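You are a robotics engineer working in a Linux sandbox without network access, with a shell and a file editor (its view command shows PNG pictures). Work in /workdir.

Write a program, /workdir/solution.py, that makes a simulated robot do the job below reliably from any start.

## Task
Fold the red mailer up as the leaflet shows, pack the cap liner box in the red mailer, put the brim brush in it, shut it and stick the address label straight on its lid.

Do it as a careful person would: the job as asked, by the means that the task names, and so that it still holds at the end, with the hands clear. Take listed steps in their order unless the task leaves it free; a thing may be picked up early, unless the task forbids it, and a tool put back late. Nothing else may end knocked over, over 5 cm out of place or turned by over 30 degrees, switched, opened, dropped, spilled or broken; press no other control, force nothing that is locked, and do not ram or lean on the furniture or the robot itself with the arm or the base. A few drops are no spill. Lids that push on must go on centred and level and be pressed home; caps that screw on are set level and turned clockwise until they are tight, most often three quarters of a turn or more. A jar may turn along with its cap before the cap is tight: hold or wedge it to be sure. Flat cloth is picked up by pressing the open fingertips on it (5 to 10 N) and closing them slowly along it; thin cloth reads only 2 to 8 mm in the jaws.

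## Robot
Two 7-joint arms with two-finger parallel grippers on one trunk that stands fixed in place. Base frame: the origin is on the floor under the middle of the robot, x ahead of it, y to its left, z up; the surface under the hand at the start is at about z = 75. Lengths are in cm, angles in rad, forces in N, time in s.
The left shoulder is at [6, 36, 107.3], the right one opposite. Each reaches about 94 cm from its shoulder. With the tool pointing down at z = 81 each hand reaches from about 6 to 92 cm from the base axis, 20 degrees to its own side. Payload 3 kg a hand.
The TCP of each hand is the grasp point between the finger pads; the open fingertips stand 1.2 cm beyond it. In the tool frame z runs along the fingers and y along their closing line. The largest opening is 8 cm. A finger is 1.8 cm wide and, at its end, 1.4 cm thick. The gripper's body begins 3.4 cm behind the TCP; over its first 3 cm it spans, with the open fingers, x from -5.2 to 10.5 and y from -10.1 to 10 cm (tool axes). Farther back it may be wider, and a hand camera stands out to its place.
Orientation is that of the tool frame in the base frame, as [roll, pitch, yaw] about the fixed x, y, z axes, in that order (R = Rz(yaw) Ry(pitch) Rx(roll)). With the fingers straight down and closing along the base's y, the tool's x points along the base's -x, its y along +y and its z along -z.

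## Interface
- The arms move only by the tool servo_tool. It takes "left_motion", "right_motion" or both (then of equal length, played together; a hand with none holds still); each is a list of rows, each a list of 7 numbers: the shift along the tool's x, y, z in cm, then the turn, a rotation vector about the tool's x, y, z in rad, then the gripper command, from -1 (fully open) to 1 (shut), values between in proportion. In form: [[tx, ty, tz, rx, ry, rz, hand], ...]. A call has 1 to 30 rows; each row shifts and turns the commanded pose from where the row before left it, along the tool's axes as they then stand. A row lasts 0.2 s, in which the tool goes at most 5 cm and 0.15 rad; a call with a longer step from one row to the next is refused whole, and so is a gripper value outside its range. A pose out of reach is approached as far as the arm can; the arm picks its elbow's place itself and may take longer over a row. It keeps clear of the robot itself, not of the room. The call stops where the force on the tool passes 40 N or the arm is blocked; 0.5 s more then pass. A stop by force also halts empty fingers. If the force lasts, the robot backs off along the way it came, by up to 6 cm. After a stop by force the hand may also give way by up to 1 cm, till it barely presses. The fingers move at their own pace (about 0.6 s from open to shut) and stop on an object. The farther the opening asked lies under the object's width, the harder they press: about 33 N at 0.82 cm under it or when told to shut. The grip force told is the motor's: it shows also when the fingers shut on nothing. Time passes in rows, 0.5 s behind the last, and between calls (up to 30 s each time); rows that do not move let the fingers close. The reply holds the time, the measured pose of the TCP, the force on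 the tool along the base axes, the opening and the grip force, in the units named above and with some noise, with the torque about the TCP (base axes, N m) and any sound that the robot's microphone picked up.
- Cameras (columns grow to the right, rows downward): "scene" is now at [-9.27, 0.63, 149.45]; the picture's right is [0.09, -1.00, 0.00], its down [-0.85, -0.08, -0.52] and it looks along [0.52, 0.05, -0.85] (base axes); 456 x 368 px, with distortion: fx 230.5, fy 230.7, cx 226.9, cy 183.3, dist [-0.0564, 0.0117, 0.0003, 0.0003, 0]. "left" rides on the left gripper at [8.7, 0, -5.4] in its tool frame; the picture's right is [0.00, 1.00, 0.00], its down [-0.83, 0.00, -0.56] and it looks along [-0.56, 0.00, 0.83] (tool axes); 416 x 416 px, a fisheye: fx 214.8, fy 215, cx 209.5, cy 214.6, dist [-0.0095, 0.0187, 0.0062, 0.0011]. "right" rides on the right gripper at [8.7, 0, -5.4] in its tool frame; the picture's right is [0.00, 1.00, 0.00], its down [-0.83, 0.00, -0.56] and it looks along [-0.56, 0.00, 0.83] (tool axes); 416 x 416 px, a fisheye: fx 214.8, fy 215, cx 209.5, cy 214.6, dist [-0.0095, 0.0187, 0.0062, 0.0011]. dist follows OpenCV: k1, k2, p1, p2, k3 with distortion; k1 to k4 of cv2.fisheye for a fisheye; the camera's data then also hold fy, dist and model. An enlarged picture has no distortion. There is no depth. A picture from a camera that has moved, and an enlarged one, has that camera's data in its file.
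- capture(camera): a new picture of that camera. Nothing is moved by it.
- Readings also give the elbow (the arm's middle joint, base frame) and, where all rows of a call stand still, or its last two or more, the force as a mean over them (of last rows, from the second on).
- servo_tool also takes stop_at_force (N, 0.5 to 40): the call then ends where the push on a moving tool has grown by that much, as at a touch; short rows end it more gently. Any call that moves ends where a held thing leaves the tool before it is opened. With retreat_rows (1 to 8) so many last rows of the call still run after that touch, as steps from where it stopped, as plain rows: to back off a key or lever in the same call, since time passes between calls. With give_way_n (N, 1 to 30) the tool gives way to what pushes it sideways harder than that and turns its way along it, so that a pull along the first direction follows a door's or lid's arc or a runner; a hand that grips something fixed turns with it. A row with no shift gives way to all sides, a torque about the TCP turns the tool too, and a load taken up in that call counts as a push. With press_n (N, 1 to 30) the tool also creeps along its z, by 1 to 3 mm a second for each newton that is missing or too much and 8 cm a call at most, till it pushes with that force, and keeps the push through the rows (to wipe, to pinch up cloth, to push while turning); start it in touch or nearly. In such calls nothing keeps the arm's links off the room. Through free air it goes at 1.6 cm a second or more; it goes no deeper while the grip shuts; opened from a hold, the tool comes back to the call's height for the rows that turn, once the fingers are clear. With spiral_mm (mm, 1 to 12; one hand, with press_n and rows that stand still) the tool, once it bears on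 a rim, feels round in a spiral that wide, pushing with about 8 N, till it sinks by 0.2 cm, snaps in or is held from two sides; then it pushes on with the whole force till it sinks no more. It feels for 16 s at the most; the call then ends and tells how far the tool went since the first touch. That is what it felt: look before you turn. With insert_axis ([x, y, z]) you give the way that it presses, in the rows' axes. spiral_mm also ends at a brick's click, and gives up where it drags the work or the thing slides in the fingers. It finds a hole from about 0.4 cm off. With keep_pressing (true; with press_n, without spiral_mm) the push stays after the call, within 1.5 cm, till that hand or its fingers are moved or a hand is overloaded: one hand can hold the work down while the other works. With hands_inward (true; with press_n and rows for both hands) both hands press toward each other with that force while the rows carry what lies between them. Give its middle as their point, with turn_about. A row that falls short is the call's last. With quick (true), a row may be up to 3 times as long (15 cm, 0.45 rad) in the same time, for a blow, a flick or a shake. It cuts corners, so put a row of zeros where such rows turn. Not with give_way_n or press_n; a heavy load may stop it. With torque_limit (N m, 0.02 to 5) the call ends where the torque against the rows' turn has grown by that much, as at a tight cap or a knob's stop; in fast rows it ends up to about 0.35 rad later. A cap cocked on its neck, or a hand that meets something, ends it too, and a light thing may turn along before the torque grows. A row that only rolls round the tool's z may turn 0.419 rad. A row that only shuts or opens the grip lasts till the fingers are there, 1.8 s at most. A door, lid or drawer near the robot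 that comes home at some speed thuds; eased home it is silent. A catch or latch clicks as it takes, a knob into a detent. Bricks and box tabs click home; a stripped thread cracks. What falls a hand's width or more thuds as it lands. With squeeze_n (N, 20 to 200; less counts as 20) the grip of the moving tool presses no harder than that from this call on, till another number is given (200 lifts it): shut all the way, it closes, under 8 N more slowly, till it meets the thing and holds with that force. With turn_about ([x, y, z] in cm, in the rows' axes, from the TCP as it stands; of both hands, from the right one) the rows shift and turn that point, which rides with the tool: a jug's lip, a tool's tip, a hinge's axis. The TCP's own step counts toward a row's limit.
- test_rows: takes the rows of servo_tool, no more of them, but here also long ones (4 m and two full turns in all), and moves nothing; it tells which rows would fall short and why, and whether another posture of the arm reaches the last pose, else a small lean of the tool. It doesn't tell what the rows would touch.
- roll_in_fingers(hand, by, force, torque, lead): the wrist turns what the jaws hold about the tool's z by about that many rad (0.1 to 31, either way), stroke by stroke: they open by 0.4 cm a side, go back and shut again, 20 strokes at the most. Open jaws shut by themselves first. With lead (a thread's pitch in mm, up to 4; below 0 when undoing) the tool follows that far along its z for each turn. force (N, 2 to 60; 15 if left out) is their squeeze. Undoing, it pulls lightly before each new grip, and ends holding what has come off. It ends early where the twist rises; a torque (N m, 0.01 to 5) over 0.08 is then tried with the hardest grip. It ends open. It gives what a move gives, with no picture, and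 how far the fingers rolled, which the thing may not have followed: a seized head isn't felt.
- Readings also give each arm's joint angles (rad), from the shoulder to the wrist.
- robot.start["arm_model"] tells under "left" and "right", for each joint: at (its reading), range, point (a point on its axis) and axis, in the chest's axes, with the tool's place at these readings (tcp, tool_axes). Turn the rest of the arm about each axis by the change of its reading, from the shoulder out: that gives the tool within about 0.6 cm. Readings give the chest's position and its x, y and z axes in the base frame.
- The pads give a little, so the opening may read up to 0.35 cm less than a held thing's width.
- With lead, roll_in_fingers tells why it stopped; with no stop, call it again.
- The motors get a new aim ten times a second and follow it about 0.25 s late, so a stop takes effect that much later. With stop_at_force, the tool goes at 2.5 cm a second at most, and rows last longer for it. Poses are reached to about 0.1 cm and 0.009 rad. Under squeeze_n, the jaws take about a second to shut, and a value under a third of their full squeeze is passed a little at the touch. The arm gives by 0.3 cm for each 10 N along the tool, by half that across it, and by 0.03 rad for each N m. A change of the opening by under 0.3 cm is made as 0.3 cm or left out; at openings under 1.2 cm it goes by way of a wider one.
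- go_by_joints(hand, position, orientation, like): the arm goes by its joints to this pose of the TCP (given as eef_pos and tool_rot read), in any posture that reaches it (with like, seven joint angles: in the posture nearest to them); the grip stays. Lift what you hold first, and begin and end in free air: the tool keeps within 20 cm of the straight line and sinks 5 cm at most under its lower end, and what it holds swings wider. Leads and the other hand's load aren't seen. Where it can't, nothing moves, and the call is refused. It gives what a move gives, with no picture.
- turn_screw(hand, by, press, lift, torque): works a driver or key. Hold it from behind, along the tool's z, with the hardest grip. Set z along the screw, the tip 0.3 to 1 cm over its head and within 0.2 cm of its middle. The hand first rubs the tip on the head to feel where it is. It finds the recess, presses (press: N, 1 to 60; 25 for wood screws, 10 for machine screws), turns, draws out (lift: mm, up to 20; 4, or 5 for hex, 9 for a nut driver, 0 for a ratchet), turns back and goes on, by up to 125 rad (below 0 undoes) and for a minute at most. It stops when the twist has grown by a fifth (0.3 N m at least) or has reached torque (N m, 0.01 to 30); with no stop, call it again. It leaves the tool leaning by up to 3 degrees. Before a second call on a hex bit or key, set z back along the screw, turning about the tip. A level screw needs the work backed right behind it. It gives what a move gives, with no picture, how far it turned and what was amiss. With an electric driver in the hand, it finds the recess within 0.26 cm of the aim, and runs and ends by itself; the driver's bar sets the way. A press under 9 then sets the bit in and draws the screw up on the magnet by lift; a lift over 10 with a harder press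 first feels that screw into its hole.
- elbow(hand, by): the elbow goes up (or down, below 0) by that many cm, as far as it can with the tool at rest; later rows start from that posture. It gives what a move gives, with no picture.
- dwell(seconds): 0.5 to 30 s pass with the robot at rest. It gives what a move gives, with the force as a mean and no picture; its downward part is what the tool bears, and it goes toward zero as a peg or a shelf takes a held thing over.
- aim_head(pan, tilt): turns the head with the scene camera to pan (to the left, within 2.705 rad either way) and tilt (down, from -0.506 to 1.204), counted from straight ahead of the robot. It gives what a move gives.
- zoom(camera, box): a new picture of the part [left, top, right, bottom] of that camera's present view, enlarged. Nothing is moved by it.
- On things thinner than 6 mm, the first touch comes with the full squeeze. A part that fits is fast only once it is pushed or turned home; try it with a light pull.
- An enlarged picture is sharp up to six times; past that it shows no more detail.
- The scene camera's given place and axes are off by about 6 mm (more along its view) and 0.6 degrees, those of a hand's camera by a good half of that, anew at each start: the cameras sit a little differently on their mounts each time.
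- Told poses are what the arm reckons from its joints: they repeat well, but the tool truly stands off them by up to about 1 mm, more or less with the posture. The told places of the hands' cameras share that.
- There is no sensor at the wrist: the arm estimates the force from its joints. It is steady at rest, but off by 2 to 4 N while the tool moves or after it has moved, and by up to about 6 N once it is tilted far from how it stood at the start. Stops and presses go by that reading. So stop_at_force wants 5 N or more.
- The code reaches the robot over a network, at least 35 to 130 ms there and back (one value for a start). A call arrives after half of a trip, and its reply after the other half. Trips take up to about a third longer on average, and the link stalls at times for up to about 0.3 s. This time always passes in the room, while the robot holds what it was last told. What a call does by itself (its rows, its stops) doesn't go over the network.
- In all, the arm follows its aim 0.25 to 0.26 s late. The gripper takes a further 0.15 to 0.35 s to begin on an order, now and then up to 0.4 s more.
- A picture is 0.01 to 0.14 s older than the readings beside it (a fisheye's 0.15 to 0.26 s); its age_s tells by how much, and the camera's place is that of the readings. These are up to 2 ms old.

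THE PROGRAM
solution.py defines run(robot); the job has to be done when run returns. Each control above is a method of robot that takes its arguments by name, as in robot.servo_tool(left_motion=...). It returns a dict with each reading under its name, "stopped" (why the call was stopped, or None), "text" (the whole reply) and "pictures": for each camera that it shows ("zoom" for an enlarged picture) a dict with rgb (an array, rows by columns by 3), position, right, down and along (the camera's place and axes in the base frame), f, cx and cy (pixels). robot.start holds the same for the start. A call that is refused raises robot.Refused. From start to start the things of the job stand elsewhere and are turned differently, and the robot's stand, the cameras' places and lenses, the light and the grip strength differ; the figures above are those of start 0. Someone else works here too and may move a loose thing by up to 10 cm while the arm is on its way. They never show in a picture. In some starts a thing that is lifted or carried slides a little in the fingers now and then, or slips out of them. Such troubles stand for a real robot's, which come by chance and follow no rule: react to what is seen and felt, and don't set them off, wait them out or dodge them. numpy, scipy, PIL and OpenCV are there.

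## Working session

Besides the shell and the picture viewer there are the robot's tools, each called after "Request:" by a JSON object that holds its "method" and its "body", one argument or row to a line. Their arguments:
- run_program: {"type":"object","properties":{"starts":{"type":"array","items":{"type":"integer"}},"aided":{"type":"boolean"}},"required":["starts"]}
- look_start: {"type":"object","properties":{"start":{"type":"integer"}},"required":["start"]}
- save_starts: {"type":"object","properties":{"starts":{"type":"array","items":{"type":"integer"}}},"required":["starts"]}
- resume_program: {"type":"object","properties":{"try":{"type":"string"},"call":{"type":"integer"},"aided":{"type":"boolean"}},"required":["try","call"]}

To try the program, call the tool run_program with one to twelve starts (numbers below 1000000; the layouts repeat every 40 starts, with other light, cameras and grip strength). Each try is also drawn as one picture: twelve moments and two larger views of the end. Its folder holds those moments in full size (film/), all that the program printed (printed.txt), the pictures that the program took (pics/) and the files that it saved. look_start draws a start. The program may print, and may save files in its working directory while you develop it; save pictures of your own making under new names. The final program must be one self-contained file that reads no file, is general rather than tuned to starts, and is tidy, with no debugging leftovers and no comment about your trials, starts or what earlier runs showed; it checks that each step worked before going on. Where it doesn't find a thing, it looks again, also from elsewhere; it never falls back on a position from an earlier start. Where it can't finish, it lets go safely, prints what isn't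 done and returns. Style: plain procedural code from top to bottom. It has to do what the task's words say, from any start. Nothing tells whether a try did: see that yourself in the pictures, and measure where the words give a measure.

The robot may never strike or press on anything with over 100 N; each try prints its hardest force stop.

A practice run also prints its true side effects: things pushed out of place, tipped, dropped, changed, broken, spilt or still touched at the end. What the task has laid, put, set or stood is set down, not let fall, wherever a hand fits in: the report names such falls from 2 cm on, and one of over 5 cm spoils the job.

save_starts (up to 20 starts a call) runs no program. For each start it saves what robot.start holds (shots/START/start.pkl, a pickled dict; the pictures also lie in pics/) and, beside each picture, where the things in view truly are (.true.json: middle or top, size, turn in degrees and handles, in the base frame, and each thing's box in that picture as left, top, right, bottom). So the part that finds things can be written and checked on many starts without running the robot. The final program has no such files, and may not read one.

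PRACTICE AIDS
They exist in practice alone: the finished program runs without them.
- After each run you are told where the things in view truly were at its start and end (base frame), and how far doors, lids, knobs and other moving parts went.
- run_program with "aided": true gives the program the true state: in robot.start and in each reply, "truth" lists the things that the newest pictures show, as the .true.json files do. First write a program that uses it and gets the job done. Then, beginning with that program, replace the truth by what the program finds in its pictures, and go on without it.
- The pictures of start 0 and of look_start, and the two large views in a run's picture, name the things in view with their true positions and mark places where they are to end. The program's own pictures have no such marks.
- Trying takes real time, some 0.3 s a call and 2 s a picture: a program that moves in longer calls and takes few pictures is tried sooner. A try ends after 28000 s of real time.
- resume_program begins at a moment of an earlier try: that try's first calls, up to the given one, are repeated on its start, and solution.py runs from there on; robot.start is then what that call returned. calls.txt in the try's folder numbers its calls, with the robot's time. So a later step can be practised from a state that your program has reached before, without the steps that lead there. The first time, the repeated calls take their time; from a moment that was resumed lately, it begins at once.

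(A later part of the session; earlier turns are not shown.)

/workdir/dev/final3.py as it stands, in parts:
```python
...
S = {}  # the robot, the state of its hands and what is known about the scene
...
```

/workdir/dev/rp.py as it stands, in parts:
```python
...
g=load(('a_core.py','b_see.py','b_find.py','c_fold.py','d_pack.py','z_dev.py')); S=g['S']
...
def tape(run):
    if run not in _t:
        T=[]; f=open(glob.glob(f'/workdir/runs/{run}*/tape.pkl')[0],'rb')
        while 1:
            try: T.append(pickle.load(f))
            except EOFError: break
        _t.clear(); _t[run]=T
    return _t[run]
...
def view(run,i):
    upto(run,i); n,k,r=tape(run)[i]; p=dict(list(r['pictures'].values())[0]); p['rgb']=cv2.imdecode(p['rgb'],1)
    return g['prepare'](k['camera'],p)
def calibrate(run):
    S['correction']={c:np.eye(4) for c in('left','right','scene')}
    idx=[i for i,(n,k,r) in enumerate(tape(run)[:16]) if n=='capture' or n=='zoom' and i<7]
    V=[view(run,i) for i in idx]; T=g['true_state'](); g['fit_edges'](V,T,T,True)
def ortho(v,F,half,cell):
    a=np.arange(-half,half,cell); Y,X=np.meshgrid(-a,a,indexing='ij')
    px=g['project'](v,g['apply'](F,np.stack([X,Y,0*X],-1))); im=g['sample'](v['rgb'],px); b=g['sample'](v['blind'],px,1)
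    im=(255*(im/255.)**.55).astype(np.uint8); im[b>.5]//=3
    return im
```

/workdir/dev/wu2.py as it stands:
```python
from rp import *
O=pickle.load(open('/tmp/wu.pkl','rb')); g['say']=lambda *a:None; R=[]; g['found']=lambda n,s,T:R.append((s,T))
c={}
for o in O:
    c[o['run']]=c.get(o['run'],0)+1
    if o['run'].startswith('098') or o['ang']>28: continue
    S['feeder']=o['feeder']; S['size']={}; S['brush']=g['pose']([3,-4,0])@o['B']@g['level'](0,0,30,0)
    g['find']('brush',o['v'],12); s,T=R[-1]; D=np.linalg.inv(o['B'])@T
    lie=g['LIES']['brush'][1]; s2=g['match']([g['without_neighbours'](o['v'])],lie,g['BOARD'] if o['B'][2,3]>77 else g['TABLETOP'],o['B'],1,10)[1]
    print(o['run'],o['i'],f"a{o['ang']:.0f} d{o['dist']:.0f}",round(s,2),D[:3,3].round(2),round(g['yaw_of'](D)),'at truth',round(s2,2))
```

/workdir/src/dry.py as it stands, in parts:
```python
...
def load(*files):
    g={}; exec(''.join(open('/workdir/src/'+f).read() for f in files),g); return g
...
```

```bash
cd /workdir; cat src/c_fold.py
```

```text
# ---------------------------------------------------------------- the flat blank

OUTLINE = [(s * x, y, 0) for s in (-1, 1) for x, y in ((10.1, -11), (21.45, -4.35), (21.45, 4.35), (12.5, 18.1), (6.8, 26.1))]


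def spot(name):
    """Where the mailer stands for a stage: near the table's edge and clear of the board."""
    edge, board = S["edge"], S["board"]
    x = max(edge + 6.5, 50)
    far_edge = np.interp(edge, [50.5, 54.5], [0, 1])
    far_right = np.interp(np.hypot(edge - 6, board + 36), [44, 58], [0, 1])
    far_left = np.interp(np.hypot(edge + 12, board - 9), [63, 69], [0, 1])
    feeder_beside = np.linalg.norm(apply(S["feeder"], [0, 4, 0])[:2] - [x, board - 4]) < 13
    return level(*{
        "flat": (edge + 7.5, board + 24, -90),
        "swing": (max(edge + 7.5 - 9 * far_right, 44), board + 24 - far_right, -90 - 23 * far_right),
        "crease": (max(edge + 6.5, 48.5) - 1.5 * far_edge, board + 30 - 3 * far_edge, -70 + 17 * far_edge),
        "right": (x, board + 32 + 2.5 * feeder_beside, -90),
        "left": (max(x, 52), board + 19, -90),
        "erect": (x, board + 31, -108) if feeder_beside else (x - 0.5 * far_left, board + 27 + 3 * far_left, -90 + 18 * far_left),
    }[name])


def in_corner(frame, midway, corner, side):
    """Shut fingers standing on the table in a corner of the blank's outline, the camera to the robot's left (side 1) or right."""
    wanted = midway[:3, :3].T @ [0, side, 0]
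    k = int(abs(wanted[1]) > abs(wanted[0]))
    camera = np.eye(3)[k] * np.sign(wanted[k])
    half = np.array([1.3, 1.75] if k == 0 else [1.75, 1.3])
    return tool([*(corner + np.sign(corner) * half), 0.1], DOWN, np.cross(DOWN, camera), frame)


def awkwardness(ways):
    """Grows as the hands get out of easy reach, near each other or off the clear part of the table."""
    places = {hand: np.array([T[:2, 3] for T in ways[hand]]) for hand in HANDS}
    reach = np.array([np.linalg.norm(places[hand] - SHOULDER[hand], axis=1) for hand in HANDS])
    apart = min(np.linalg.norm(places[hand] + share * (SHOULDER[hand] - places[hand]) - places[OTHER[hand]], axis=1).min()
                for hand in HANDS for share in (0, 0.15, 0.3, 0.45))
    body = np.vstack([apply(T, [[11.5, 0, 0], [-5.5, 0, 0], [0, 10.5, 0], [0, -10.5, 0]]) for hand in HANDS for T in ways[hand]])
    depth, side = body[:, 0] - S["edge"], body[:, 1] - S["board"]
    astray = max(np.minimum(depth - 14, side - 47).max(), depth.max() - 45, 0)
    return (0.2 * astray + 0.5 * max(astray - 3, 0) + 0.5 * max(reach.max() - 76, 0) ** 2 + 0.2 * max(37 - reach.min(), 0)
            + 0.15 * max(22 - apart, 0) + 0.001 * (reach.max() - apart))


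def plan_slide(goal):
    """The best ways for two hands that cage the blank and take it toward goal.

    The fingers go a little farther than the blank should, for the play in their cage.
    """
    start, plans = S["mailer"], []
    pairs = (((-12.55, 5.07), (12.55, -5.07)), ((12.55, 5.07), (-12.55, -5.07)),
             ((-7.2, 19.9), (12.55, -5.07)), ((7.2, 19.9), (-12.55, -5.07)))
    turn = yaw_of(np.linalg.inv(start) @ goal)
    for share in (1, 0.7, 0.5, 0.35, 0.2):
        end = level(*goal[:2, 3], yaw_of(start) + share * turn + np.clip(turn, -2.5, 2.5))
        if share < 1:
            toward_board = end[1, 3] - apply(end, OUTLINE)[:, 1].min()
            end[1, 3] = S["board"] + max(toward_board + 3, 16)
        shift = end[:3, 3] - start[:3, 3]
        end[:3, 3] += 0.8 * shift / max(np.linalg.norm(shift), 1)
        frames = [between(start, end, u) for u in np.linspace(0, 1, 7)]
        for corners, sides in product(pairs + tuple(pair[::-1] for pair in pairs), ((1, -1), (-1, -1))):
            ways = {hand: [in_corner(F, frames[3], np.array(corner), side) for F in frames]
                    for hand, corner, side in zip(HANDS, corners, sides)}
            score = share - awkwardness(ways) - 0.03 * (max(y for _, y in corners) > 10) + 0.35 * sides[0]
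            plans.append((score, ways, end))
    return max(plans, key=lambda plan: plan[0])[1:]


def slide_to_edge():
    """Slides the blank till its front wall stands out over the table's edge."""
    goal = spot("flat")
    for _ in range(8):
        overhang = S["edge"] - apply(S["mailer"], [5.5, -11, 0])[0]
        log(f"at {overhang:.1f} {S['mailer'][1, 3] - goal[1, 3]:.1f} {yaw_of(S['mailer']):.0f}", [])  #dev
        if 2.4 < overhang < 4.5 and abs(S["mailer"][1, 3] - goal[1, 3]) < 1.8 and gap(S["mailer"], goal)[1] < 0.12:
            return
        ways, end = plan_slide(goal)
        move({hand: route(hand, raised(ways[hand][0], 14), 0, 0) for hand in HANDS})
        before = S["mailer"]
        look()
        if gap(before, S["mailer"])[0] < 0.5:
            move({hand: [raised(ways[hand][0], z) for z in (6, 1.5, 0.7, 0.35, 0.15, 0)] for hand in HANDS})
            move(ways, step=1.2, turn=0.08)
            S["mailer"] = end
            move({hand: [raised(aim(hand), z) for z in (1, 16)] for hand in HANDS})
            look()
    raise Setback("the blank does not slide into place")


def bear_down(hand, T, force):
    """Lowers the hand, which is just above T, till it presses there with that force."""
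    free, depth = S["force"][hand][2], force / 45
    for _ in range(5):
        go(hand, raised(T, -depth), step=0.3)
        load = S["force"][hand][2] - free
        if load > force - 3:
            log("hold", [hand])  #dev
            return
        depth += min((force - load) / 30, 0.4)
    raise Setback("there is nothing under the fingers to hold down")


def hold_down(hand, x, y, lean, opening, force):
    """Presses the fingertips on a flat panel, the wrist leaning outward."""
    s = SIGN[hand]
    T = tool([x, y, 0.3 + 0.75 * sind(lean)], [-s * sind(lean), 0, -cosd(lean)], [0, -s, 0])
    travel(hand, raised(T, 1), opening)
    bear_down(hand, T, force)


def keep_flat():
    """Sets the left fingers just over the left side wall, so that the base cannot tip up."""
    T = tool([-14.5, 1, 0.8], [sind(20), 0, -cosd(20)], [0, 1, 0])
    travel("left", raised(T, 6), 0, 0)
    go("left", T, step=1.5)
    S["tipped"] = False


def on_front(hand, angle, radius, tilt=None, off=0.0):
    """Fingertips astride the front wall, radius from its hinge, camera outward."""
    s = SIGN[hand]
    tilt = 90 - angle if tilt is None else tilt
    across = np.array([0, cosd(tilt), sind(tilt)])
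    tips = np.array([5.5 * s, -4.9 - radius * cosd(angle), 0.15 + radius * sind(angle)])
    return tool(tips + off * across, [0, sind(tilt), -cosd(tilt)], -s * across)


def check_card_held(hand):
    check(0.12 < S["width"][hand] < 0.6, "the card is not in the fingers")


def lift_front():
    """Turns the overhanging front wall up with the lower finger and pinches it."""
    def under(angle):
        opening = np.interp(angle, [0, 30, 60], [5.6, 3.6, 1.6])
        return drawn_back(on_front("right", angle, 6.1, 30, opening / 2 - 0.15), -2), opening

    hold_down("left", -6, 4.3, 17, 8, 22)
    start = max(S["fold"]["front"] - 12, 0)
    travel("right", shifted(under(start)[0], [0, -2.5, 0]), 5.6, 0)
    look_before_touching()
    go("right", under(start - 3), step=2)
    go("right", *map(under, np.arange(start, 46, 5)), *[(on_front("right", 64, r, 38, 0.85), 2) for r in (4.2, 3.6)], step=1)
    S["fold"]["front"] = 58
    log("lifted")  #dev
    go("right", (on_front("right", 62, 3.6), 1.2))
    log("astride")  #dev
    jaws("right", 0, 2)
    log("pinch")  #dev
    check_card_held("right")
    S["fold"]["front"] = 62


def carry(hand, goal):
    """Moves the mailer by the wall that the hand holds."""
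    T = goal @ np.linalg.inv(S["mailer"]) @ aim(hand)
    if max(np.divide(gap(S["mailer"], goal), (1.0, 0.05))) > 1:
        go(hand, raised(aim(hand), 0.8), *easing_down(T), step=1.5, turn=0.08)
        S["mailer"] = goal
    log("carried", [hand])  #dev
    check_card_held(hand)


def swing_base():
    """Creases the back hinge by swinging the base over the lid, which is held down."""
    def swung(angle):
        return S["mailer"] @ tipping(angle) @ np.linalg.inv(S["mailer"]) @ on_front("right", max(62 - angle, 20), 3.6)

    carry("right", spot("swing"))
    hold_down("left", -10.6, 16.3, 23, 1.5, 18)
    go("right", *map(swung, [*np.linspace(0, 104, 13), 104, *np.linspace(104, 57, 6)]), step=1.5)
    log("swung")  #dev
    lift_off("left", 3)
    go("left", shifted(aim("left"), [-5, 0, 16]), parked("left", 8, 25))
    go("right", *map(swung, [*np.linspace(57, 8, 6), 4, 2, 0.5]), step=1.5)
    go("right", *[on_front("right", a, 3.6) for a in (62, 75, 90, 100, 108, 100, 90, 75, 62)], step=1.5)
    S["fold"].update(front=52, back=39)


def post(y, z, side, lean=0.0, x=1.5):
    """Open fingers side by side along x, their leading edge at (y, z), the camera trailing."""
    along = np.array([0, -side * sind(lean), -cosd(lean)])
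    camera = np.array([0, side * cosd(lean), -sind(lean)])
    return tool(np.array([x, y, z]) + 0.85 * camera, along, np.cross(along, camera))


def post_on_wall(angle, radius, side, lean=0.0):
    """The post against the outside of the front (side -1) or back (side 1) wall."""
    give = np.interp(angle, [100, 140], [0, 0.15])
    return post(side * (4.9 + radius * cosd(angle) + 0.15 * sind(angle)),
                0.15 + radius * sind(angle) - 0.15 * cosd(angle) - give, side, lean)


def crease_front(top):
    way = [post(-11, 3.6, -1), post(-8, 4.4, -1), post(-6, 5.5, -1)]
    way += [post_on_wall(a, np.interp(a, [90, 130], [5.5, 5]), -1) for a in np.linspace(90, top, 10)]
    go("left", (shifted(way[0], [-6, 2, 12]), 7), raised(way[0], 6), way[0])
    go("left", *way, step=1)
    log("F")  #dev
    wait(6)
    go("left", *way[:2:-1], post(-8, 5.5, -1), post(-8, 14, -1, 0, -6), step=1.5)
    go("left", parked("left", 0))
    S["fold"]["front"] = 85


def crease_back(top):
    """Pushes the lid over to the front from behind, then presses the back wall itself."""
    def arc(angle, radius=18.5):
        lean = np.interp(angle, [20, 60], [12, 20])
        return post(4.9 + radius * cosd(angle), radius * sind(angle), 1, lean, -0.5)

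    angle = S["fold"]["back"]
    start = post(7.6 + 21.2 * cosd(angle), 21.2 * sind(angle) - 3.8, 1, 12, -0.5)
    low = [post_on_wall(a, 5.2, 1, np.interp(a, [130, 152], [20, 0])) for a in np.linspace(130, top, 7)]
    go("left", (shifted(start, [-8, -8, 12]), 7), shifted(start, [0, -2, 6.5]), shifted(start, [0, -0.5, 4]), start)
    go("left", *map(arc, np.linspace(angle - 8, 118, 10)), step=3)
    go("left", arc(124, 12), arc(131, 8), low[0], step=1.5)
    go("left", *low, step=0.3)
    log("B")  #dev
    wait(3)
    log("B")  #dev
    go("left", *low[::-1], post_on_wall(116, 5.2, 1, 16), arc(108, 12), arc(100), arc(85), step=2)
    go("left", post(14, 18, 1, 20, -0.5), post(15, 25, 1, 5, -4), parked("left", 5, 25), parked("left"), step=3)
    S["fold"]["back"] = 86


def grab_front(hand, goal=90, radius=4.1, lean=20):
    """Pinches the front wall near one end and sets it to the angle goal."""
    def at(angle, distance=radius):
        return leaned(on_front(hand, angle, distance), lean)

    go(hand, (raised(at(S["fold"]["front"], 8), 5), 3.5), at(S["fold"]["front"], 8))
    look_before_touching()
    angle = S["fold"]["front"]
    go(hand, at(angle), step=2)
    jaws(hand, 0, 3)
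    check_card_held(hand)
    go(hand, at((angle + goal) / 2), at(goal), raised(at(goal), -0.2), step=1)
    S["fold"]["front"] = goal
    log("grab", [hand])  #dev
    look()


def bring(goal, distance, turn):
    """Carries the mailer to goal by its front wall, unless it is within distance and turn of it."""
    if moved_from(goal, S["mailer"], distance, turn):
        hand = "right" if np.linalg.norm(apply(S["mailer"], [5.5, -4.9, 0])[:2] - SHOULDER["right"]) < 78 else "left"
        grab_front(hand)
        carry(hand, goal)
        let_go(hand)
        park(*HANDS)
        look()


def crease_walls():
    """Stands the front and back walls up. One hand always holds the blank, which would tip onto its lid."""
    if S["fold"]["front"] < 42 and not S["tipped"]:
        slide_to_edge()
        lift_front()
    else:
        keep_flat()
        grab_front("right", 62, 3.6, 0)
    lift_off("left", 8)
    if S["fold"]["back"] < 24:
        swing_base()
    carry("right", spot("crease"))
    keep_flat()
    let_go("right")
    hold_down("right", 17.5, 0, 20, 7, 24)
    lift_off("left", 3)
    park("left")
    look()
    if S["fold"]["back"] < 80:
        crease_back(161)
        look()
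    if S["fold"]["front"] < 80:
        crease_front(150)
    lift_off("right", 3)
    park("right")
    look()


# ---------------------------------------------------------------- ears and side walls

def one_finger(hand, tip, lean, bearing):
    """One finger's end at tip, the wrist leaning outward, or to the front by bearing."""
    s = SIGN[hand]
    out = np.array([s * cosd(bearing), -sind(bearing), 0])
    across = np.array([s * sind(bearing), cosd(bearing), 0])
    return tool(tip + 4.7 * across, -out * sind(lean) - [0, 0, cosd(lean)], [out[1], -out[0], 0])


def fold_ears(hand, top=146):
    """Folds both ears of one side well past square, so that they spring back to it."""
    s = SIGN[hand]

    def behind(angle, end, radius, height):
        tip = [s * (8 + radius * cosd(angle) + 1.13 * sind(angle)), end * (1.13 * cosd(angle) - radius * sind(angle)), height]
        wall = S["fold"]["back" if end > 0 else "front"]
        return spin([1, 0, 0], end * (wall - 90)) @ tip + [0, 4.9 * end, 0.15]

    def at_back_ear(angle):
        radius, height, lean, bearing = (np.interp(angle, [-12, 5, 20, 35, 50, 70, 100, 130], values) for values in (
            [3.8, 3.8, 3.8, 3.7, 3.5, 3.3, 3.3, 3.3], [4, 4, 4, 4, 3.9, 3.7, 3.4, 3.2],
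            [40, 39, 36, 33, 29, 25, 22, 20], [33, 50, 62, 75, 85, 90, 90, 90]))
        return one_finger(hand, behind(angle, 1, radius, height), lean, bearing)

    angles = np.linspace(-30, top, 14)
    way = [one_finger(hand, behind(a, -1, 3.3, 3.2), 5, 90) for a in angles]
    travel(hand, shifted(way[0], [2 * s, 0, 0]), 8, 0)
    go(hand, *way, step=1.5)
    wait(4)
    go(hand, *way[-2:-6:-1], shifted(way[-6], [3 * s, 0, 1]), step=1.5)
    way = [at_back_ear(a) for a in angles]
    go(hand, shifted(way[0], [2.6 * s, -5, 1.5]), shifted(way[0], [2.6 * s, 0, 0.5]), step=3)
    go(hand, *way, step=1.5)
    wait(4)
    go(hand, *way[-2:-6:-1], shifted(way[-6], [4 * s, -1, 1]), step=1.5)
    S["fold"].update({hand + " front ear": 85, hand + " back ear": 85})
    log("ears", [hand])  #dev


def astride(hand, x, z, opening, lean=0.0, pad=1):
    """Closing across a side wall, camera to the front.

    (x, z) is the end of the inner finger's pad, the outer one's (pad -1) or their middle (pad 0).
    """
    s = SIGN[hand]
    out = np.array([s * cosd(lean), 0, -sind(lean)])
    tips = np.array([s * x, -1.2, z]) + pad * out * opening / 2
    return tool(tips, [-s * sind(lean), 0, -cosd(lean)], -s * out), opening


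def raise_side(hand, top):
    """Gets a finger under the side wall while the other hand lifts the mailer, and bends it up."""
    def under(angle):
        lean, inset = np.interp(angle, [45, 88], [40, 8]), np.interp(angle, [45, 70], [1.5, 2.2])
        return astride(hand, 8.32 + 12.75 * cosd(angle) - inset * sind(lean), 0.15 + 12.75 * sind(angle) - inset * cosd(lean),
                       np.interp(angle, [45, 88], [8, 4]), lean, -1)

    holder = OTHER[hand]
    held = aim(holder)
    travel(hand, astride(hand, 23, 4, 8, 40, -1)[0], 8)
    move({hand: [astride(hand, 23, 1.25, 8, 40, -1)], holder: [raised(held, 5.5)]}, step=1.2)
    go(hand, astride(hand, 19.9, 1.25, 8, 40, -1), step=1.5)
    go(holder, *easing_down(held), step=1)
    go(hand, *map(under, np.linspace(12, top, 9)), step=2)
    log("raised", [hand])  #dev
    low = 0.55 * top - 16
    go(hand, *map(under, np.linspace(top, low + 6, 5)), shifted(under(low)[0], [3 * SIGN[hand], 0, 0]), step=2.5)
    S["fold"].update({hand + " outer": 0.55 * top - 5, "back": 76})


def nudge_back(hand):
    """Tips the lid forward, so that the back wall springs back to upright."""
    s = SIGN[hand]

    def at(y, z, opening):
        return leaned(tool([4.5 * s, y, z], DOWN, [0, -s, 0]), 15), opening

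    edge = 5.3 + 21.2 * cosd(S["fold"]["back"])
    go(hand, (shifted(risen(hand, 25), [0, 3, 0]), 8), at(edge, 24, 8), at(edge, 17.5, 8))
    go(hand, at(5, 18, 4), at(1.3 - 0.2 * S["fold"]["lid"], 18, 4), step=1.5)
    go(hand, at(6.5, 18, 8), at(6.5, 24, 8), parked(hand), step=3)


def roll_side(hand):
    """Pushes the side wall upright and rolls its inner half over the ears, between the jaws.

    A wall that has been rolled before ducks under the inner finger, so the outer one pushes it.
    """
    def through(*points):
        return [astride(hand, *point) for point in points]

    S["clicks"] = 0
    angle = S["fold"][hand + " outer"]
    x, z = 8.32 + 13.1 * cosd(angle), np.clip(12.7 * sind(angle) - 2.0, 1.6, 4.6)
    travel(hand, *astride(hand, max(x, 19.7) + 1.5, z, 4, 15), 0)
    go(hand, *through((19.7, z, 4, 15), (19, 5.3, 5, 15), (17.5, 7, 8, 15), (15, 8.3, 8, 10), (12, 9, 8, 5)), step=1.5)
    if S["fold"][hand + " top"] + S["fold"][hand + " inner"] < 45:
        go(hand, *through((9, 9.3, 8), (7, 9, 8), (5.5, 8.2, 8), (4.8, 6.5, 8)), step=1.2)
        go(hand, *through((4.6, 5, 7), (5, 3.6, 5), (5.8, 3.2, 2.7)), step=0.7)
    else:
        go(hand, *through((9, 9.3, 8, 30), (6, 9, 8, 36), (4.4, 8.4, 6.3, 36), (4.4, 6.2, 5, 20)), step=1)
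        go(hand, *through((4.6, 5, 4.4, 8), (5, 3.6, 3.8), (5.8, 3.2, 2.7)), step=0.7)
    S["fold"].update({hand + " " + part: 90 for part in ("outer", "top", "inner")})
    log("cage", [hand])  #dev


def latch_side(hand):
    """Squeezes the rolled wall to its thickness and presses it down till its tabs click.

    The fingers rise as they squeeze, so that the tabs do not jam on the base.
    """
    def at(z, opening):
        return astride(hand, 7.9, z, opening, pad=0)

    go(hand, at(2.3, 2.6), at(2.3, 2.1), step=0.4)
    for _ in range(5):
        go(hand, at(2.8, 1.4), *[at(3.1, 0.75)] * 4, step=0.12)
        if S["width"][hand] < 1.2:
            go(hand, at(1.7, 0.75), step=0.15)
            jaws(hand, 1.2, 3)
            go(hand, at(2.1, 1.2), *[at(1.35, 1.2)] * 2, step=0.15)
        log("press", [hand])  #dev
        if S["clicks"]:
            break
        go(hand, *[at(2.3, 1.6)] * 2, step=0.3)
    go(hand, at(2.2, 1.3), at(2.6, 3.5), at(9, 3.5), step=1.5)
    check(S["clicks"], f"the {hand} wall has not clicked")
    S["fold"].update({"front": 90, "back": 90, hand + " front ear": 90, hand + " back ear": 90})


def lid_frame(lid):
    """x along the lid's hinge, y along the lid, z toward its inside."""
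    back = S["fold"]["back"]
    return S["mailer"] @ pose([0, 4.9 + 6.1 * cosd(back), 0.15 + 6.1 * sind(back)], spin([1, 0, 0], back + lid))


def on_tuck(hand, lid, tuck):
    s = SIGN[hand]
    out = np.array([0, cosd(tuck), sind(tuck)])
    T = tool([3.6 * s, 9.46, 0] + 3.3 * out, -out, s * np.cross([1, 0, 0], out), lid_frame(lid))
    return leaned(T, 24)


def pinch_tuck(hand):
    def at(distance):
        return drawn_back(on_tuck(hand, S["fold"]["lid"], S["fold"]["tuck"]), distance)

    go(hand, (risen(hand, 26), 6), at(6))
    look_before_touching()
    go(hand, at(0), step=2)
    jaws(hand, 0, 4)
    log("tuck", [hand])  #dev
    check_card_held(hand)


def prepare_side(hand, name, top):
    """Takes the mailer to its spot with the other hand, folds a side's ears and loosens its wall."""
    ears = {hand + " front ear": (62, 110), hand + " back ear": (62, 110)}
    grab_front(OTHER[hand])
    carry(OTHER[hand], spot(name))
    park(hand)
    look()
    for _ in range(2):
        if not folded(ears) and S["fold"][hand + " outer"] < 40:
            fold_ears(hand)
            park(hand)
            look()
    check(folded(ears), f"the {hand} ears do not stay in")
    if S["fold"][hand + " outer"] < 14:
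        raise_side(hand, top)


def prepare_right():
    if S["mailer"][0, 3] < 52:
        bring(spot("right"), 1.5, 5)
    prepare_side("right", "right", 58)
    park("right")
    let_go("left")
    park("left")
    look()


def erect_left():
    prepare_side("left", "left", 70)
    if S["fold"]["back"] < 83:
        nudge_back("left")
    look()
    roll_side("left")
    latch_side("left")
    go("left", shifted(aim("left"), [-7, 0, 5]), (parked("left"), 8))
    carry("right", spot("erect"))
    let_go("right")
    park(*HANDS)
    look()


def erect_right():
    bring(spot("erect"), 3, 9)
    pinch_tuck("left")
    look()
    if S["fold"]["right outer"] < 82:
        roll_side("right")
        latch_side("right")
        park("right")
        look()
    crease_wing("right")
    park("right")
    let_go("left", 5)
    park("left")
    look()


# ---------------------------------------------------------------- the lid

def crease_wing(hand, top=158):
    s = SIGN[hand]
    frame = lid_frame(S["fold"]["lid"])

    def behind(angle):
        lean, dip = np.interp(angle, [30, 100], [45, 35]), np.interp(angle, [-10, 40, 150], [0, 15, 28])
        along = spin([1, 0, 0], dip) @ [-s * sind(lean), -cosd(lean), 0]
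        axes = tool([0, 0, 0], along, [-1, 0, 0], np.eye(4))[:3, :3]
        normal = np.array([s * sind(angle), 0, -cosd(angle)])
        clear = 0.15 + 0.85 * abs(normal @ axes[:, 0]) + 1.3 * abs(normal @ axes[:, 1])
        return tool([s * (7.2 + 4 * cosd(angle)), 5.6, 4 * sind(angle)] + clear * normal, along, [-1, 0, 0], frame)

    way = [behind(a) for a in np.linspace(-25, top, 13)]
    outside = shifted(way[0], [3 * s, 0, 3])
    travel(hand, outside, 0, 2)
    go(hand, *way, step=1.2)
    log("wing")  #dev
    wait(4)
    go(hand, *way[:5:-1], shifted(way[6], [4 * s, 0, 1]), outside, step=1.5)
    S["fold"][hand + " wing"] = 90


def hold_side(force=20):
    """Lays the right fingers on the right wall's top and bears down on it."""
    def at(out, up):
        return tool([7.9 + out, 0, 7.28 + up], [-sind(80), 0, -cosd(80)], [0, 1, 0])

    go("right", (risen("right", 18), 7), tool([21, -5, 18], DOWN, [-1, 0, 0]), at(6, 5))
    look_before_touching()
    go("right", at(0, 1.5))
    bear_down("right", at(0, 0.2), force)


def leave_side():
    A = aim("right")
    go("right", raised(A, 0.5), raised(A, 1.5), shifted(A, [6, 0, 7]), tool([21, -5, 18], DOWN, [-1, 0, 0]), parked("right"))


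def fold_left_wing():
    bring(spot("erect"), 4, 15)
    pinch_tuck("right")
    look()
    crease_wing("left")
    let_go("right", 5)
    park(*HANDS)
    look()


def lid_point(lid, x, y, z):
    """A point of the lid's frame in the mailer's."""
    return apply(np.linalg.inv(S["mailer"]) @ lid_frame(lid), [x, y, z])


def scoop_tuck():
    """Gets a tuck that points forward into the left jaws, by pushing its edge up and back till it stands upright."""
    def at(lid, tuck, opening, off=0.0):
        tilt = np.interp(lid, [-45, 10], [0, 25])
        across, along = np.array([0, cosd(tilt), sind(tilt)]), np.array([0, sind(tilt), -cosd(tilt)])
        edge = lid_point(lid, -3.6, 9.46 + 5.64 * cosd(tuck), 5.64 * sind(tuck))
        return leaned(tool(edge + 2.3 * along + (opening / 2 - off) * across, along, across), 24), opening

    start = S["fold"]["lid"], S["fold"]["tuck"]
    before, opening = at(*start, 8, 1.8)
    go("left", (raised(drawn_back(before, 5), 4), opening), drawn_back(before, 5), before, step=3)
    go("left", *[at(lid, tuck, 8) for lid, tuck in np.linspace(start, (-45, 45), 9)], step=1.5)
    go("left", at(-45, 45, 0), step=0.6)
    jaws("left", 0, 2)
    log("scooped", ["left"])  #dev
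    check_card_held("left")
    S["fold"].update(lid=-45, tuck=45)


def bend_lid_back():
    """Creases the tuck and bends the lid back out of the way."""
    bring(spot("erect"), 4, 15)
    hold_side()
    if S["fold"]["lid"] + S["fold"]["tuck"] > 25:
        scoop_tuck()
    else:
        pinch_tuck("left")
    start = S["fold"]["lid"], S["fold"]["tuck"]
    folds = (*np.linspace(start, (-110, 110), 12), *np.linspace((-100, 100), (-62, 62), 5))
    go("left", *[on_tuck("left", lid, tuck) for lid, tuck in folds], step=1.5)
    S["fold"].update(lid=-59, tuck=55)
    let_go("left", 5)
    go("left", parked("left", 10, 24), parked("left"))
    leave_side()
    look()


def straddle(front_pad, tilt, opening, off=0.0):
    """Jaws that close from the front to the back, with the front pad's end at a point."""
    across = np.array([0, cosd(tilt), sind(tilt)])
    return tool(front_pad + (off + opening / 2) * across, [0, sind(tilt), -cosd(tilt)], across), opening


def tuck_in():
    """Brings the lid over, with the tuck bent in between the open jaws till it is behind the front wall."""
    def tuck_face(lid, tuck, radius):
        return lid_point(lid, 0.5, 9.46 + radius * cosd(tuck) + 0.15 * sind(tuck), radius * sind(tuck) - 0.15 * cosd(tuck))

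    def pushing(lid, tuck, radius=4.6, opening=3.0):
        return straddle(tuck_face(lid, tuck, radius), -15, opening, 1.35 if lid + tuck < 75 else 0)

    def squeezing(lid, tuck, on_lid):
        pad = tuck_face(lid, tuck, 3.25)
        span = lid_point(lid, 0.5, on_lid, -0.15) - pad
        return straddle(pad, np.degrees(np.arctan2(span[2], span[1])), np.linalg.norm(span))

    start = S["fold"]["lid"], S["fold"]["tuck"]
    behind, opening = pushing(start[0], start[1] - 25)
    go("left", (shifted(behind, [-13, -2, 3]), opening), behind)
    go("left", pushing(*start), pushing(-48, 72), pushing(-35, 82), pushing(-20, 86, 4.6, 3.5),
       pushing(-8, 86, 3.3, 5), pushing(8, 90, 3.3, 5), step=1.2)
    go("left", squeezing(22, 98, 7), squeezing(34, 108, 5.2), squeezing(45, 119, 4.4), step=0.7)
    go("left", squeezing(52, 122, 4), squeezing(58, 120, 3.8), squeezing(66, 112, 3.8), step=0.4)
    log("l65")  #dev


def shut_lid():
    """Tucks the lid in and presses it home with the rear finger. A lid that has sprung out is bent back first."""
    def pressing(lid, on_lid=4.7, tilt=0, opening=7.5):
        return straddle(lid_point(lid, 0.5, on_lid, -0.15), tilt, opening, -opening)

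    tucked = folded({"lid": (55, 105), "tuck": (80, 130)})
    if not tucked and S["fold"]["lid"] > -35:
        bend_lid_back()
    bring(spot("erect"), 4, 15)
    hold_side()
    S["fold"]["back"] = 90.5  # the latched side walls hold it square
    if tucked:
        go("left", (raised(pressing(67)[0], 10), 7))
    else:
        tuck_in()
    go("left", pressing(70, 4, 8, 7), pressing(75, 4.7, 3), step=0.5)
    log("l75")  #dev
    go("left", pressing(80), pressing(85), pressing(90), raised(pressing(92)[0], -0.3), step=0.25)
    log("press")  #dev
    S["fold"].update(lid=91, tuck=89)
    lift_off("left", 6)
    park("left")
    leave_side()
    look()
```

```bash
cd /workdir/dev; cat > t240.py <<'E'
from rp import *
import json
def pv(f):
    hand='left' if 'left' in f else 'right'; other='left' if hand=='right' else 'right'
    p=json.load(open(f+'.json')); p['rgb']=cv2.imread(f+'.png')[...,::-1].copy()
    F=g['pose'](p['position'],np.column_stack([p[k] for k in('right','down','along')]))
    cam=g['pose']([8.7,0,-5.4],np.array([[0,1,0],[-.828,0,-.561],[-.561,0,.828]]).T)
    s=-g['SIGN'][other]
    S.update(at={hand:F@np.linalg.inv(cam),other:g['pose']([50,80*s,130])},width={'left':8,'right':8},elbow={other:np.array([0,60*s,140.]),hand:np.array([0,-36*s,140.])})
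    return g['prepare'](hand,p)
S['correction']={c:np.eye(4) for c in('left','right','scene')}
g['say']=print; g['found']=lambda *a:None
if __name__=='__main__':
    V=[pv(f'../runs/110_start240/pics/{n}_right') for n in(810,820,824,828)]
    S['feeder']=g['level'](66,-15,-86,83.3); print(g['find_label'](V,3,20),S['feeder'][:3,3],g['yaw_of'](S['feeder']))
    for v,r in zip(V,(12,12,20,20)):
        S['brush']=g['level'](50,-13,0,75); S['size']={}
        t=time.time(); print(g['find']('brush',v,r),S['brush'][:3,3],g['yaw_of'](S['brush']),time.time()-t)
    O=[ortho(v,g['level'](50.4,-12.9,-68,77.6),8,0.04) for v in V]
    cv2.imwrite('v.png',np.hstack(O)[...,::-1])
E
python t240.py; python wu2.py
```

```text
True [ 65.67487531 -14.36446475  83.3       ] -87.5
   match brush True (9, 3.2, 1.8) 0.45 False
   match brush True (9, 3.2, 1.8) 0.72 True
   match brush True (9, 1.8, 3.2) 0.56 True
   match brush False (9, 3.2, 1.8) 0.22 True
   match brush False (9, 3.2, 1.8) 0.56 True
   match brush False (9, 1.8, 3.2) 0.49 True
True [ 54.28 -15.36  77.6 ] 112.0 5.8852903842926025
   match brush True (9, 3.2, 1.8) 0.42 False
   match brush True (9, 3.2, 1.8) 0.56 True
   match brush True (9, 1.8, 3.2) 0.59 True
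   match brush False (9, 3.2, 1.8) 0.39 False
   match brush False (9, 3.2, 1.8) 0.58 True
   match brush False (9, 1.8, 3.2) 0.48 True
False [ 50. -13.  75.] 0.0 5.7517313957214355
   match brush True (9, 3.2, 1.8) 0.46 False
   match brush True (9, 3.2, 1.8) 0.59 True
   match brush True (9, 1.8, 3.2) 0.5 True
   match brush False (9, 3.2, 1.8) 0.41 False
   match brush False (9, 3.2, 1.8) 0.58 True
   match brush False (9, 1.8, 3.2) 0.48 True
False [ 50. -13.  75.] 0.0 12.295292139053345
   match brush True (9, 3.2, 1.8) 0.49 False
   match brush True (9, 3.2, 1.8) 0.61 True
   match brush True (9, 1.8, 3.2) 0.6 True
   match brush False (9, 3.2, 1.8) 0.43 False
   match brush False (9, 3.2, 1.8) 0.54 False
   match brush False (9, 1.8, 3.2) 0.59 True
False [ 50. -13.  75.] 0.0 10.764204025268555
094_start48 364 a25 d42 0.79 [-0.1   0.12  0.  ] 0 at truth 0.79
094_start48 378 a7 d29 0.76 [-0.06 -0.03  0.  ] -180 at truth 0.76
094_start48 395 a25 d42 0.79 [-0.12  0.07  0.  ] 180 at truth 0.79
094_start48 409 a7 d29 0.78 [-0.2  -0.02  0.  ] -180 at truth 0.78
094_start48 426 a25 d42 0.77 [-0.15  0.05  0.  ] 0 at truth 0.77
094_start48 440 a8 d29 0.75 [-0.18 -0.06  0.  ] 2 at truth 0.74
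094_start48 445 a28 d20 0.7 [-0.34 -0.1   0.  ] 0 at truth 0.7
104_start204 438 a25 d42 0.76 [0.06 0.19 0.  ] 177 at truth 0.76
104_start204 452 a7 d30 0.71 [-0.05  0.22  0.  ] 176 at truth 0.72
105_start206 512 a12 d28 0.69 [-0.13 -0.13  0.  ] -178 at truth 0.69
105_start206 516 a10 d36 0.74 [-0.04 -0.22  0.  ] -180 at truth 0.74
105_start206 520 a25 d40 0.65 [-0.17 -0.06  0.  ] 176 at truth 0.65
```

View /workdir/dev/v.png

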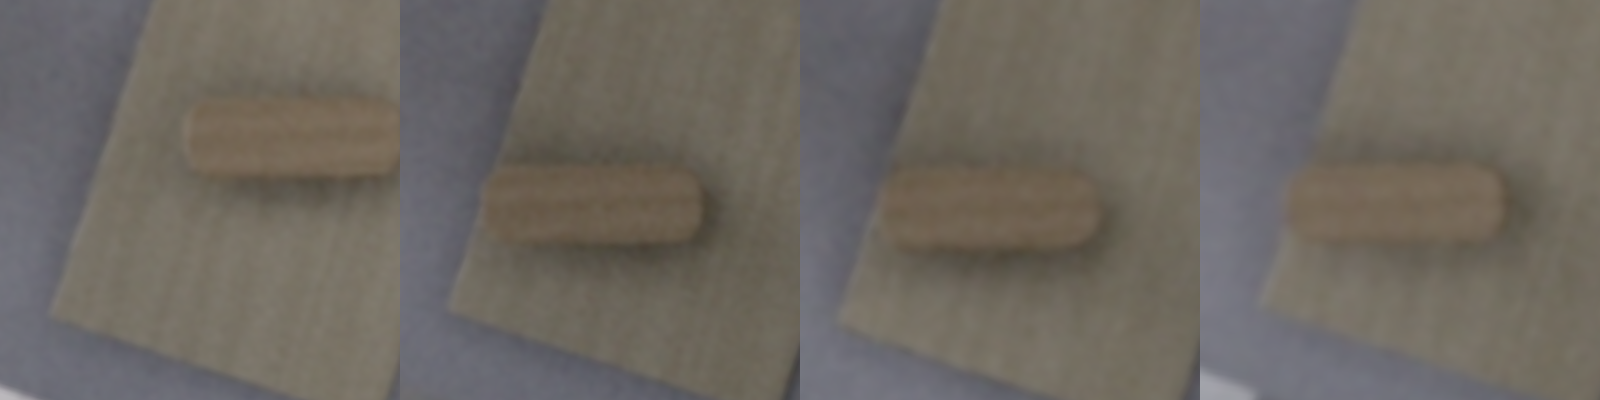

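```bash
cd /workdir; mkdir -p dev/bak17; cp src/*.py dev/bak17/; ls -la /tmp/*.pkl; ls runs/*/tape.pkl | wc -l; ls runs/*/tape.pkl | tail -70 | tr '\n' ' '; cat dev/wu.py; nproc; cat dev/ed.py
```

```text
-rw-r--r-- 1 agent agent   3235167 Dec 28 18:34 /tmp/packed.pkl
-rw-r--r-- 1 agent agent 132942902 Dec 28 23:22 /tmp/wu.pkl
93
runs/084_start53/tape.pkl runs/084_start61/tape.pkl runs/084_start79/tape.pkl runs/085_start101/tape.pkl runs/085_start42/tape.pkl runs/085_start51/tape.pkl runs/085_start68/tape.pkl runs/085_start73/tape.pkl runs/085_start76/tape.pkl runs/085_start86/tape.pkl runs/085_start93/tape.pkl runs/086_start40/tape.pkl runs/086_start47/tape.pkl runs/086_start50/tape.pkl runs/086_start55/tape.pkl runs/086_start58/tape.pkl runs/086_start67/tape.pkl runs/086_start69/tape.pkl runs/086_start70/tape.pkl runs/086_start72/tape.pkl runs/086_start75/tape.pkl runs/086_start82/tape.pkl runs/086_start91/tape.pkl runs/087_start91/tape.pkl runs/088_start82/tape.pkl runs/089_start82/tape.pkl runs/090_start41/tape.pkl runs/090_start43/tape.pkl runs/090_start44/tape.pkl runs/090_start48/tape.pkl runs/090_start49/tape.pkl runs/090_start52/tape.pkl runs/090_start54/tape.pkl runs/090_start56/tape.pkl runs/090_start57/tape.pkl runs/090_start59/tape.pkl runs/090_start60/tape.pkl runs/090_start62/tape.pkl runs/091_start57/tape.pkl runs/092_start57/tape.pkl runs/093_start57/tape.pkl runs/094_start43/tape.pkl runs/094_start48/tape.pkl runs/094_start52/tape.pkl runs/094_start61/tape.pkl runs/094_start63/tape.pkl runs/094_start64/tape.pkl runs/094_start65/tape.pkl runs/094_start66/tape.pkl runs/094_start71/tape.pkl runs/094_start74/tape.pkl runs/094_start77/tape.pkl runs/094_start78/tape.pkl runs/095_start63/tape.pkl runs/096_start63/tape.pkl runs/097_start63/tape.pkl runs/098_start48/tape.pkl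 runs/100_start204/tape.pkl runs/100_start206/tape.pkl runs/100_start208/tape.pkl runs/100_start211/tape.pkl runs/101_start211/tape.pkl runs/102_start211/tape.pkl runs/103_start204/tape.pkl runs/104_start204/tape.pkl runs/105_start206/tape.pkl runs/108_start212/tape.pkl runs/108_start224/tape.pkl runs/108_start226/tape.pkl runs/108_start228/tape.pkl from rp import *
import os
out=[]
for d in sorted(glob.glob('/workdir/runs/*/tape.pkl')):
    run=d.split('/')[-2]; lg=d.replace('tape.pkl','log.txt')
    if not os.path.exists(lg) or 'brush has slipped' not in open(lg).read() and 'brush is not in' not in open(lg).read(): continue
    T=tape(run); last=None; idx=[]
    for i,(n,k,r) in enumerate(T):
        for t in r.get('truth') or []:
            if t['name']=='brim brush' and n=='capture' and (t.get('tilt') or 0)>60 and t['centre'][2]<77.6: idx.append(i)
    if not idx: continue
    try: calibrate(run)
    except Exception as e: print(run,e); continue
    for i in idx:
        v=view(run,i); B=g['true_thing']('brush'); t=g['TRUTH']['brim brush']; f=g['TRUTH'].get('address label')
        loc=g['apply'](np.linalg.inv(v['frame']),B[:3,3]); ang=np.degrees(np.arccos(abs(g['unit'](B[:3,3]-v['frame'][:3,3])[2])))
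        if ang<45 and g['sample'](v['blind'],g['project'](v,B[None,:3,3]),1)[0]==0 and np.linalg.norm(loc)<45:
            out.append(dict(run=run,i=i,v=v,B=B,tilt=t['tilt'],feeder=g['true_thing']('label'),mailer=g['true_mailer'](),ang=ang,dist=np.linalg.norm(loc)))
pickle.dump(out,open('/tmp/wu.pkl','wb'))
for o in out:
    v,B=o['v'],o['B']
    def col(F,pts): return np.median(g['sample'](v['rgb'],g['project'](v,g['apply'](F,pts))),0)
    top=col(B,[(x,y,0) for x in np.linspace(-3.5,3.5,9) for y in(-.8,0,.8)])
    ring=lambda d:col(B,[(x,s*(1.6+d),-1.8) for x in np.linspace(-4,4,9) for s in(-1,1)])
    board=col(o['feeder'],[(x,y,-7.5) for x in(-6,-3,0,3,6) for y in(-8,-10,-20)])
    print(o['run'],o['i'],o['tilt'],round(B[2,3],1),f"a{o['ang']:.0f} d{o['dist']:.0f}",'top/ground',(top/ring(2.5)).round(2),'top/board',(top/board).round(2),'rings',[float((ring(d)/ring(2.5)).mean().round(2)) for d in(0.2,.5,.9,1.4)])
2
def sub(p,*pairs):
    p='/workdir/src/'+p; s=open(p).read()
    for a,b in pairs:
        assert s.count(a)==1,(p,a,s.count(a)); s=s.replace(a,b)
    open(p,'w').write(s)
```

```bash
cd /workdir/dev; cat > set1.py <<'E'
from rp import *
import os
out=[]; seenstart=set()
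for d in sorted(glob.glob('/workdir/runs/*/tape.pkl'),reverse=True):
    run=d.split('/')[-2]
    if int(run[:3])<85 or run[:3] in('087','088','089','091','092','095','096','101','108'): continue
    T=tape(run)
    try:
        calibrate(run)
    except Exception as e: print(run,'x',e); continue
    feeder=None; n0=len(out)
    for i,(n,k,r) in enumerate(T):
        if n!='capture' or T[i-1][0]!='dwell' or i+1<len(T) and T[i+1][0]=='capture': continue
        p=list(r['pictures'].values())[0]
        if p['along'][2]>-0.8 or p['position'][2]<103: continue
        v=view(run,i); TR=g['TRUTH']
        if not all(n in TR for n in g['NAMES'].values()): continue
        L=g['true_thing']('label')
        if abs(L[2,3]-83.4)<.5: feeder=g['raised'](L,83.3-L[2,3])
        if feeder is None: continue
        for k_ in('rgb','red','blind','redness'): v[k_]=v[k_].astype(np.float16)
        out.append(dict(run=run,i=i,v=v,feeder=feeder,mailer=g['true_mailer'](),things={n:(g['true_thing'](n),TR[g['NAMES'][n]].get('tilt') or 0,any(t['name']==g['NAMES'][n] for t in r['truth'])) for n in('liner','brush')}))
    print(run,len(out)-n0,end='; ')
pickle.dump(out,open('/tmp/set1.pkl','wb')); print(len(out))
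E
timeout 570 python set1.py; ls -la /tmp/set1.pkl
```

```text
105_start206 12; 104_start204 13; 103_start204 6; 102_start211 6; 100_start211 6; 100_start208 6; 100_start206 7; 100_start204 6; 098_start48 8; 097_start63 7; 094_start78 6; 094_start77 6; 094_start74 6; 094_start71 6; 094_start66 6; 094_start65 6; 094_start64 6; 094_start63 10; 094_start61 6; 094_start52 9; 094_start48 15; 094_start43 6; 093_start57 6; 090_start62 6; 090_start60 8; 090_start59 6; 090_start57 9; 090_start56 6; 090_start54 6; 090_start52 6; 090_start49 6; 090_start48 6; 090_start44 6; 090_start43 1; 090_start41 6; 086_start91 6; 086_start82 6; 086_start75 7; 086_start72 6; 086_start70 6; 086_start69 6; 086_start67 6; 086_start58 6; 086_start55 6; 086_start50 6; 086_start47 6; 086_start40 7; 085_start93 6; 085_start86 6; 085_start76 8; 085_start73 6; 085_start68 6; 085_start51 1; 085_start42 6; 085_start101 6; 362
-rw-r--r-- 1 agent agent 752205979 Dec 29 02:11 /tmp/set1.pkl
```

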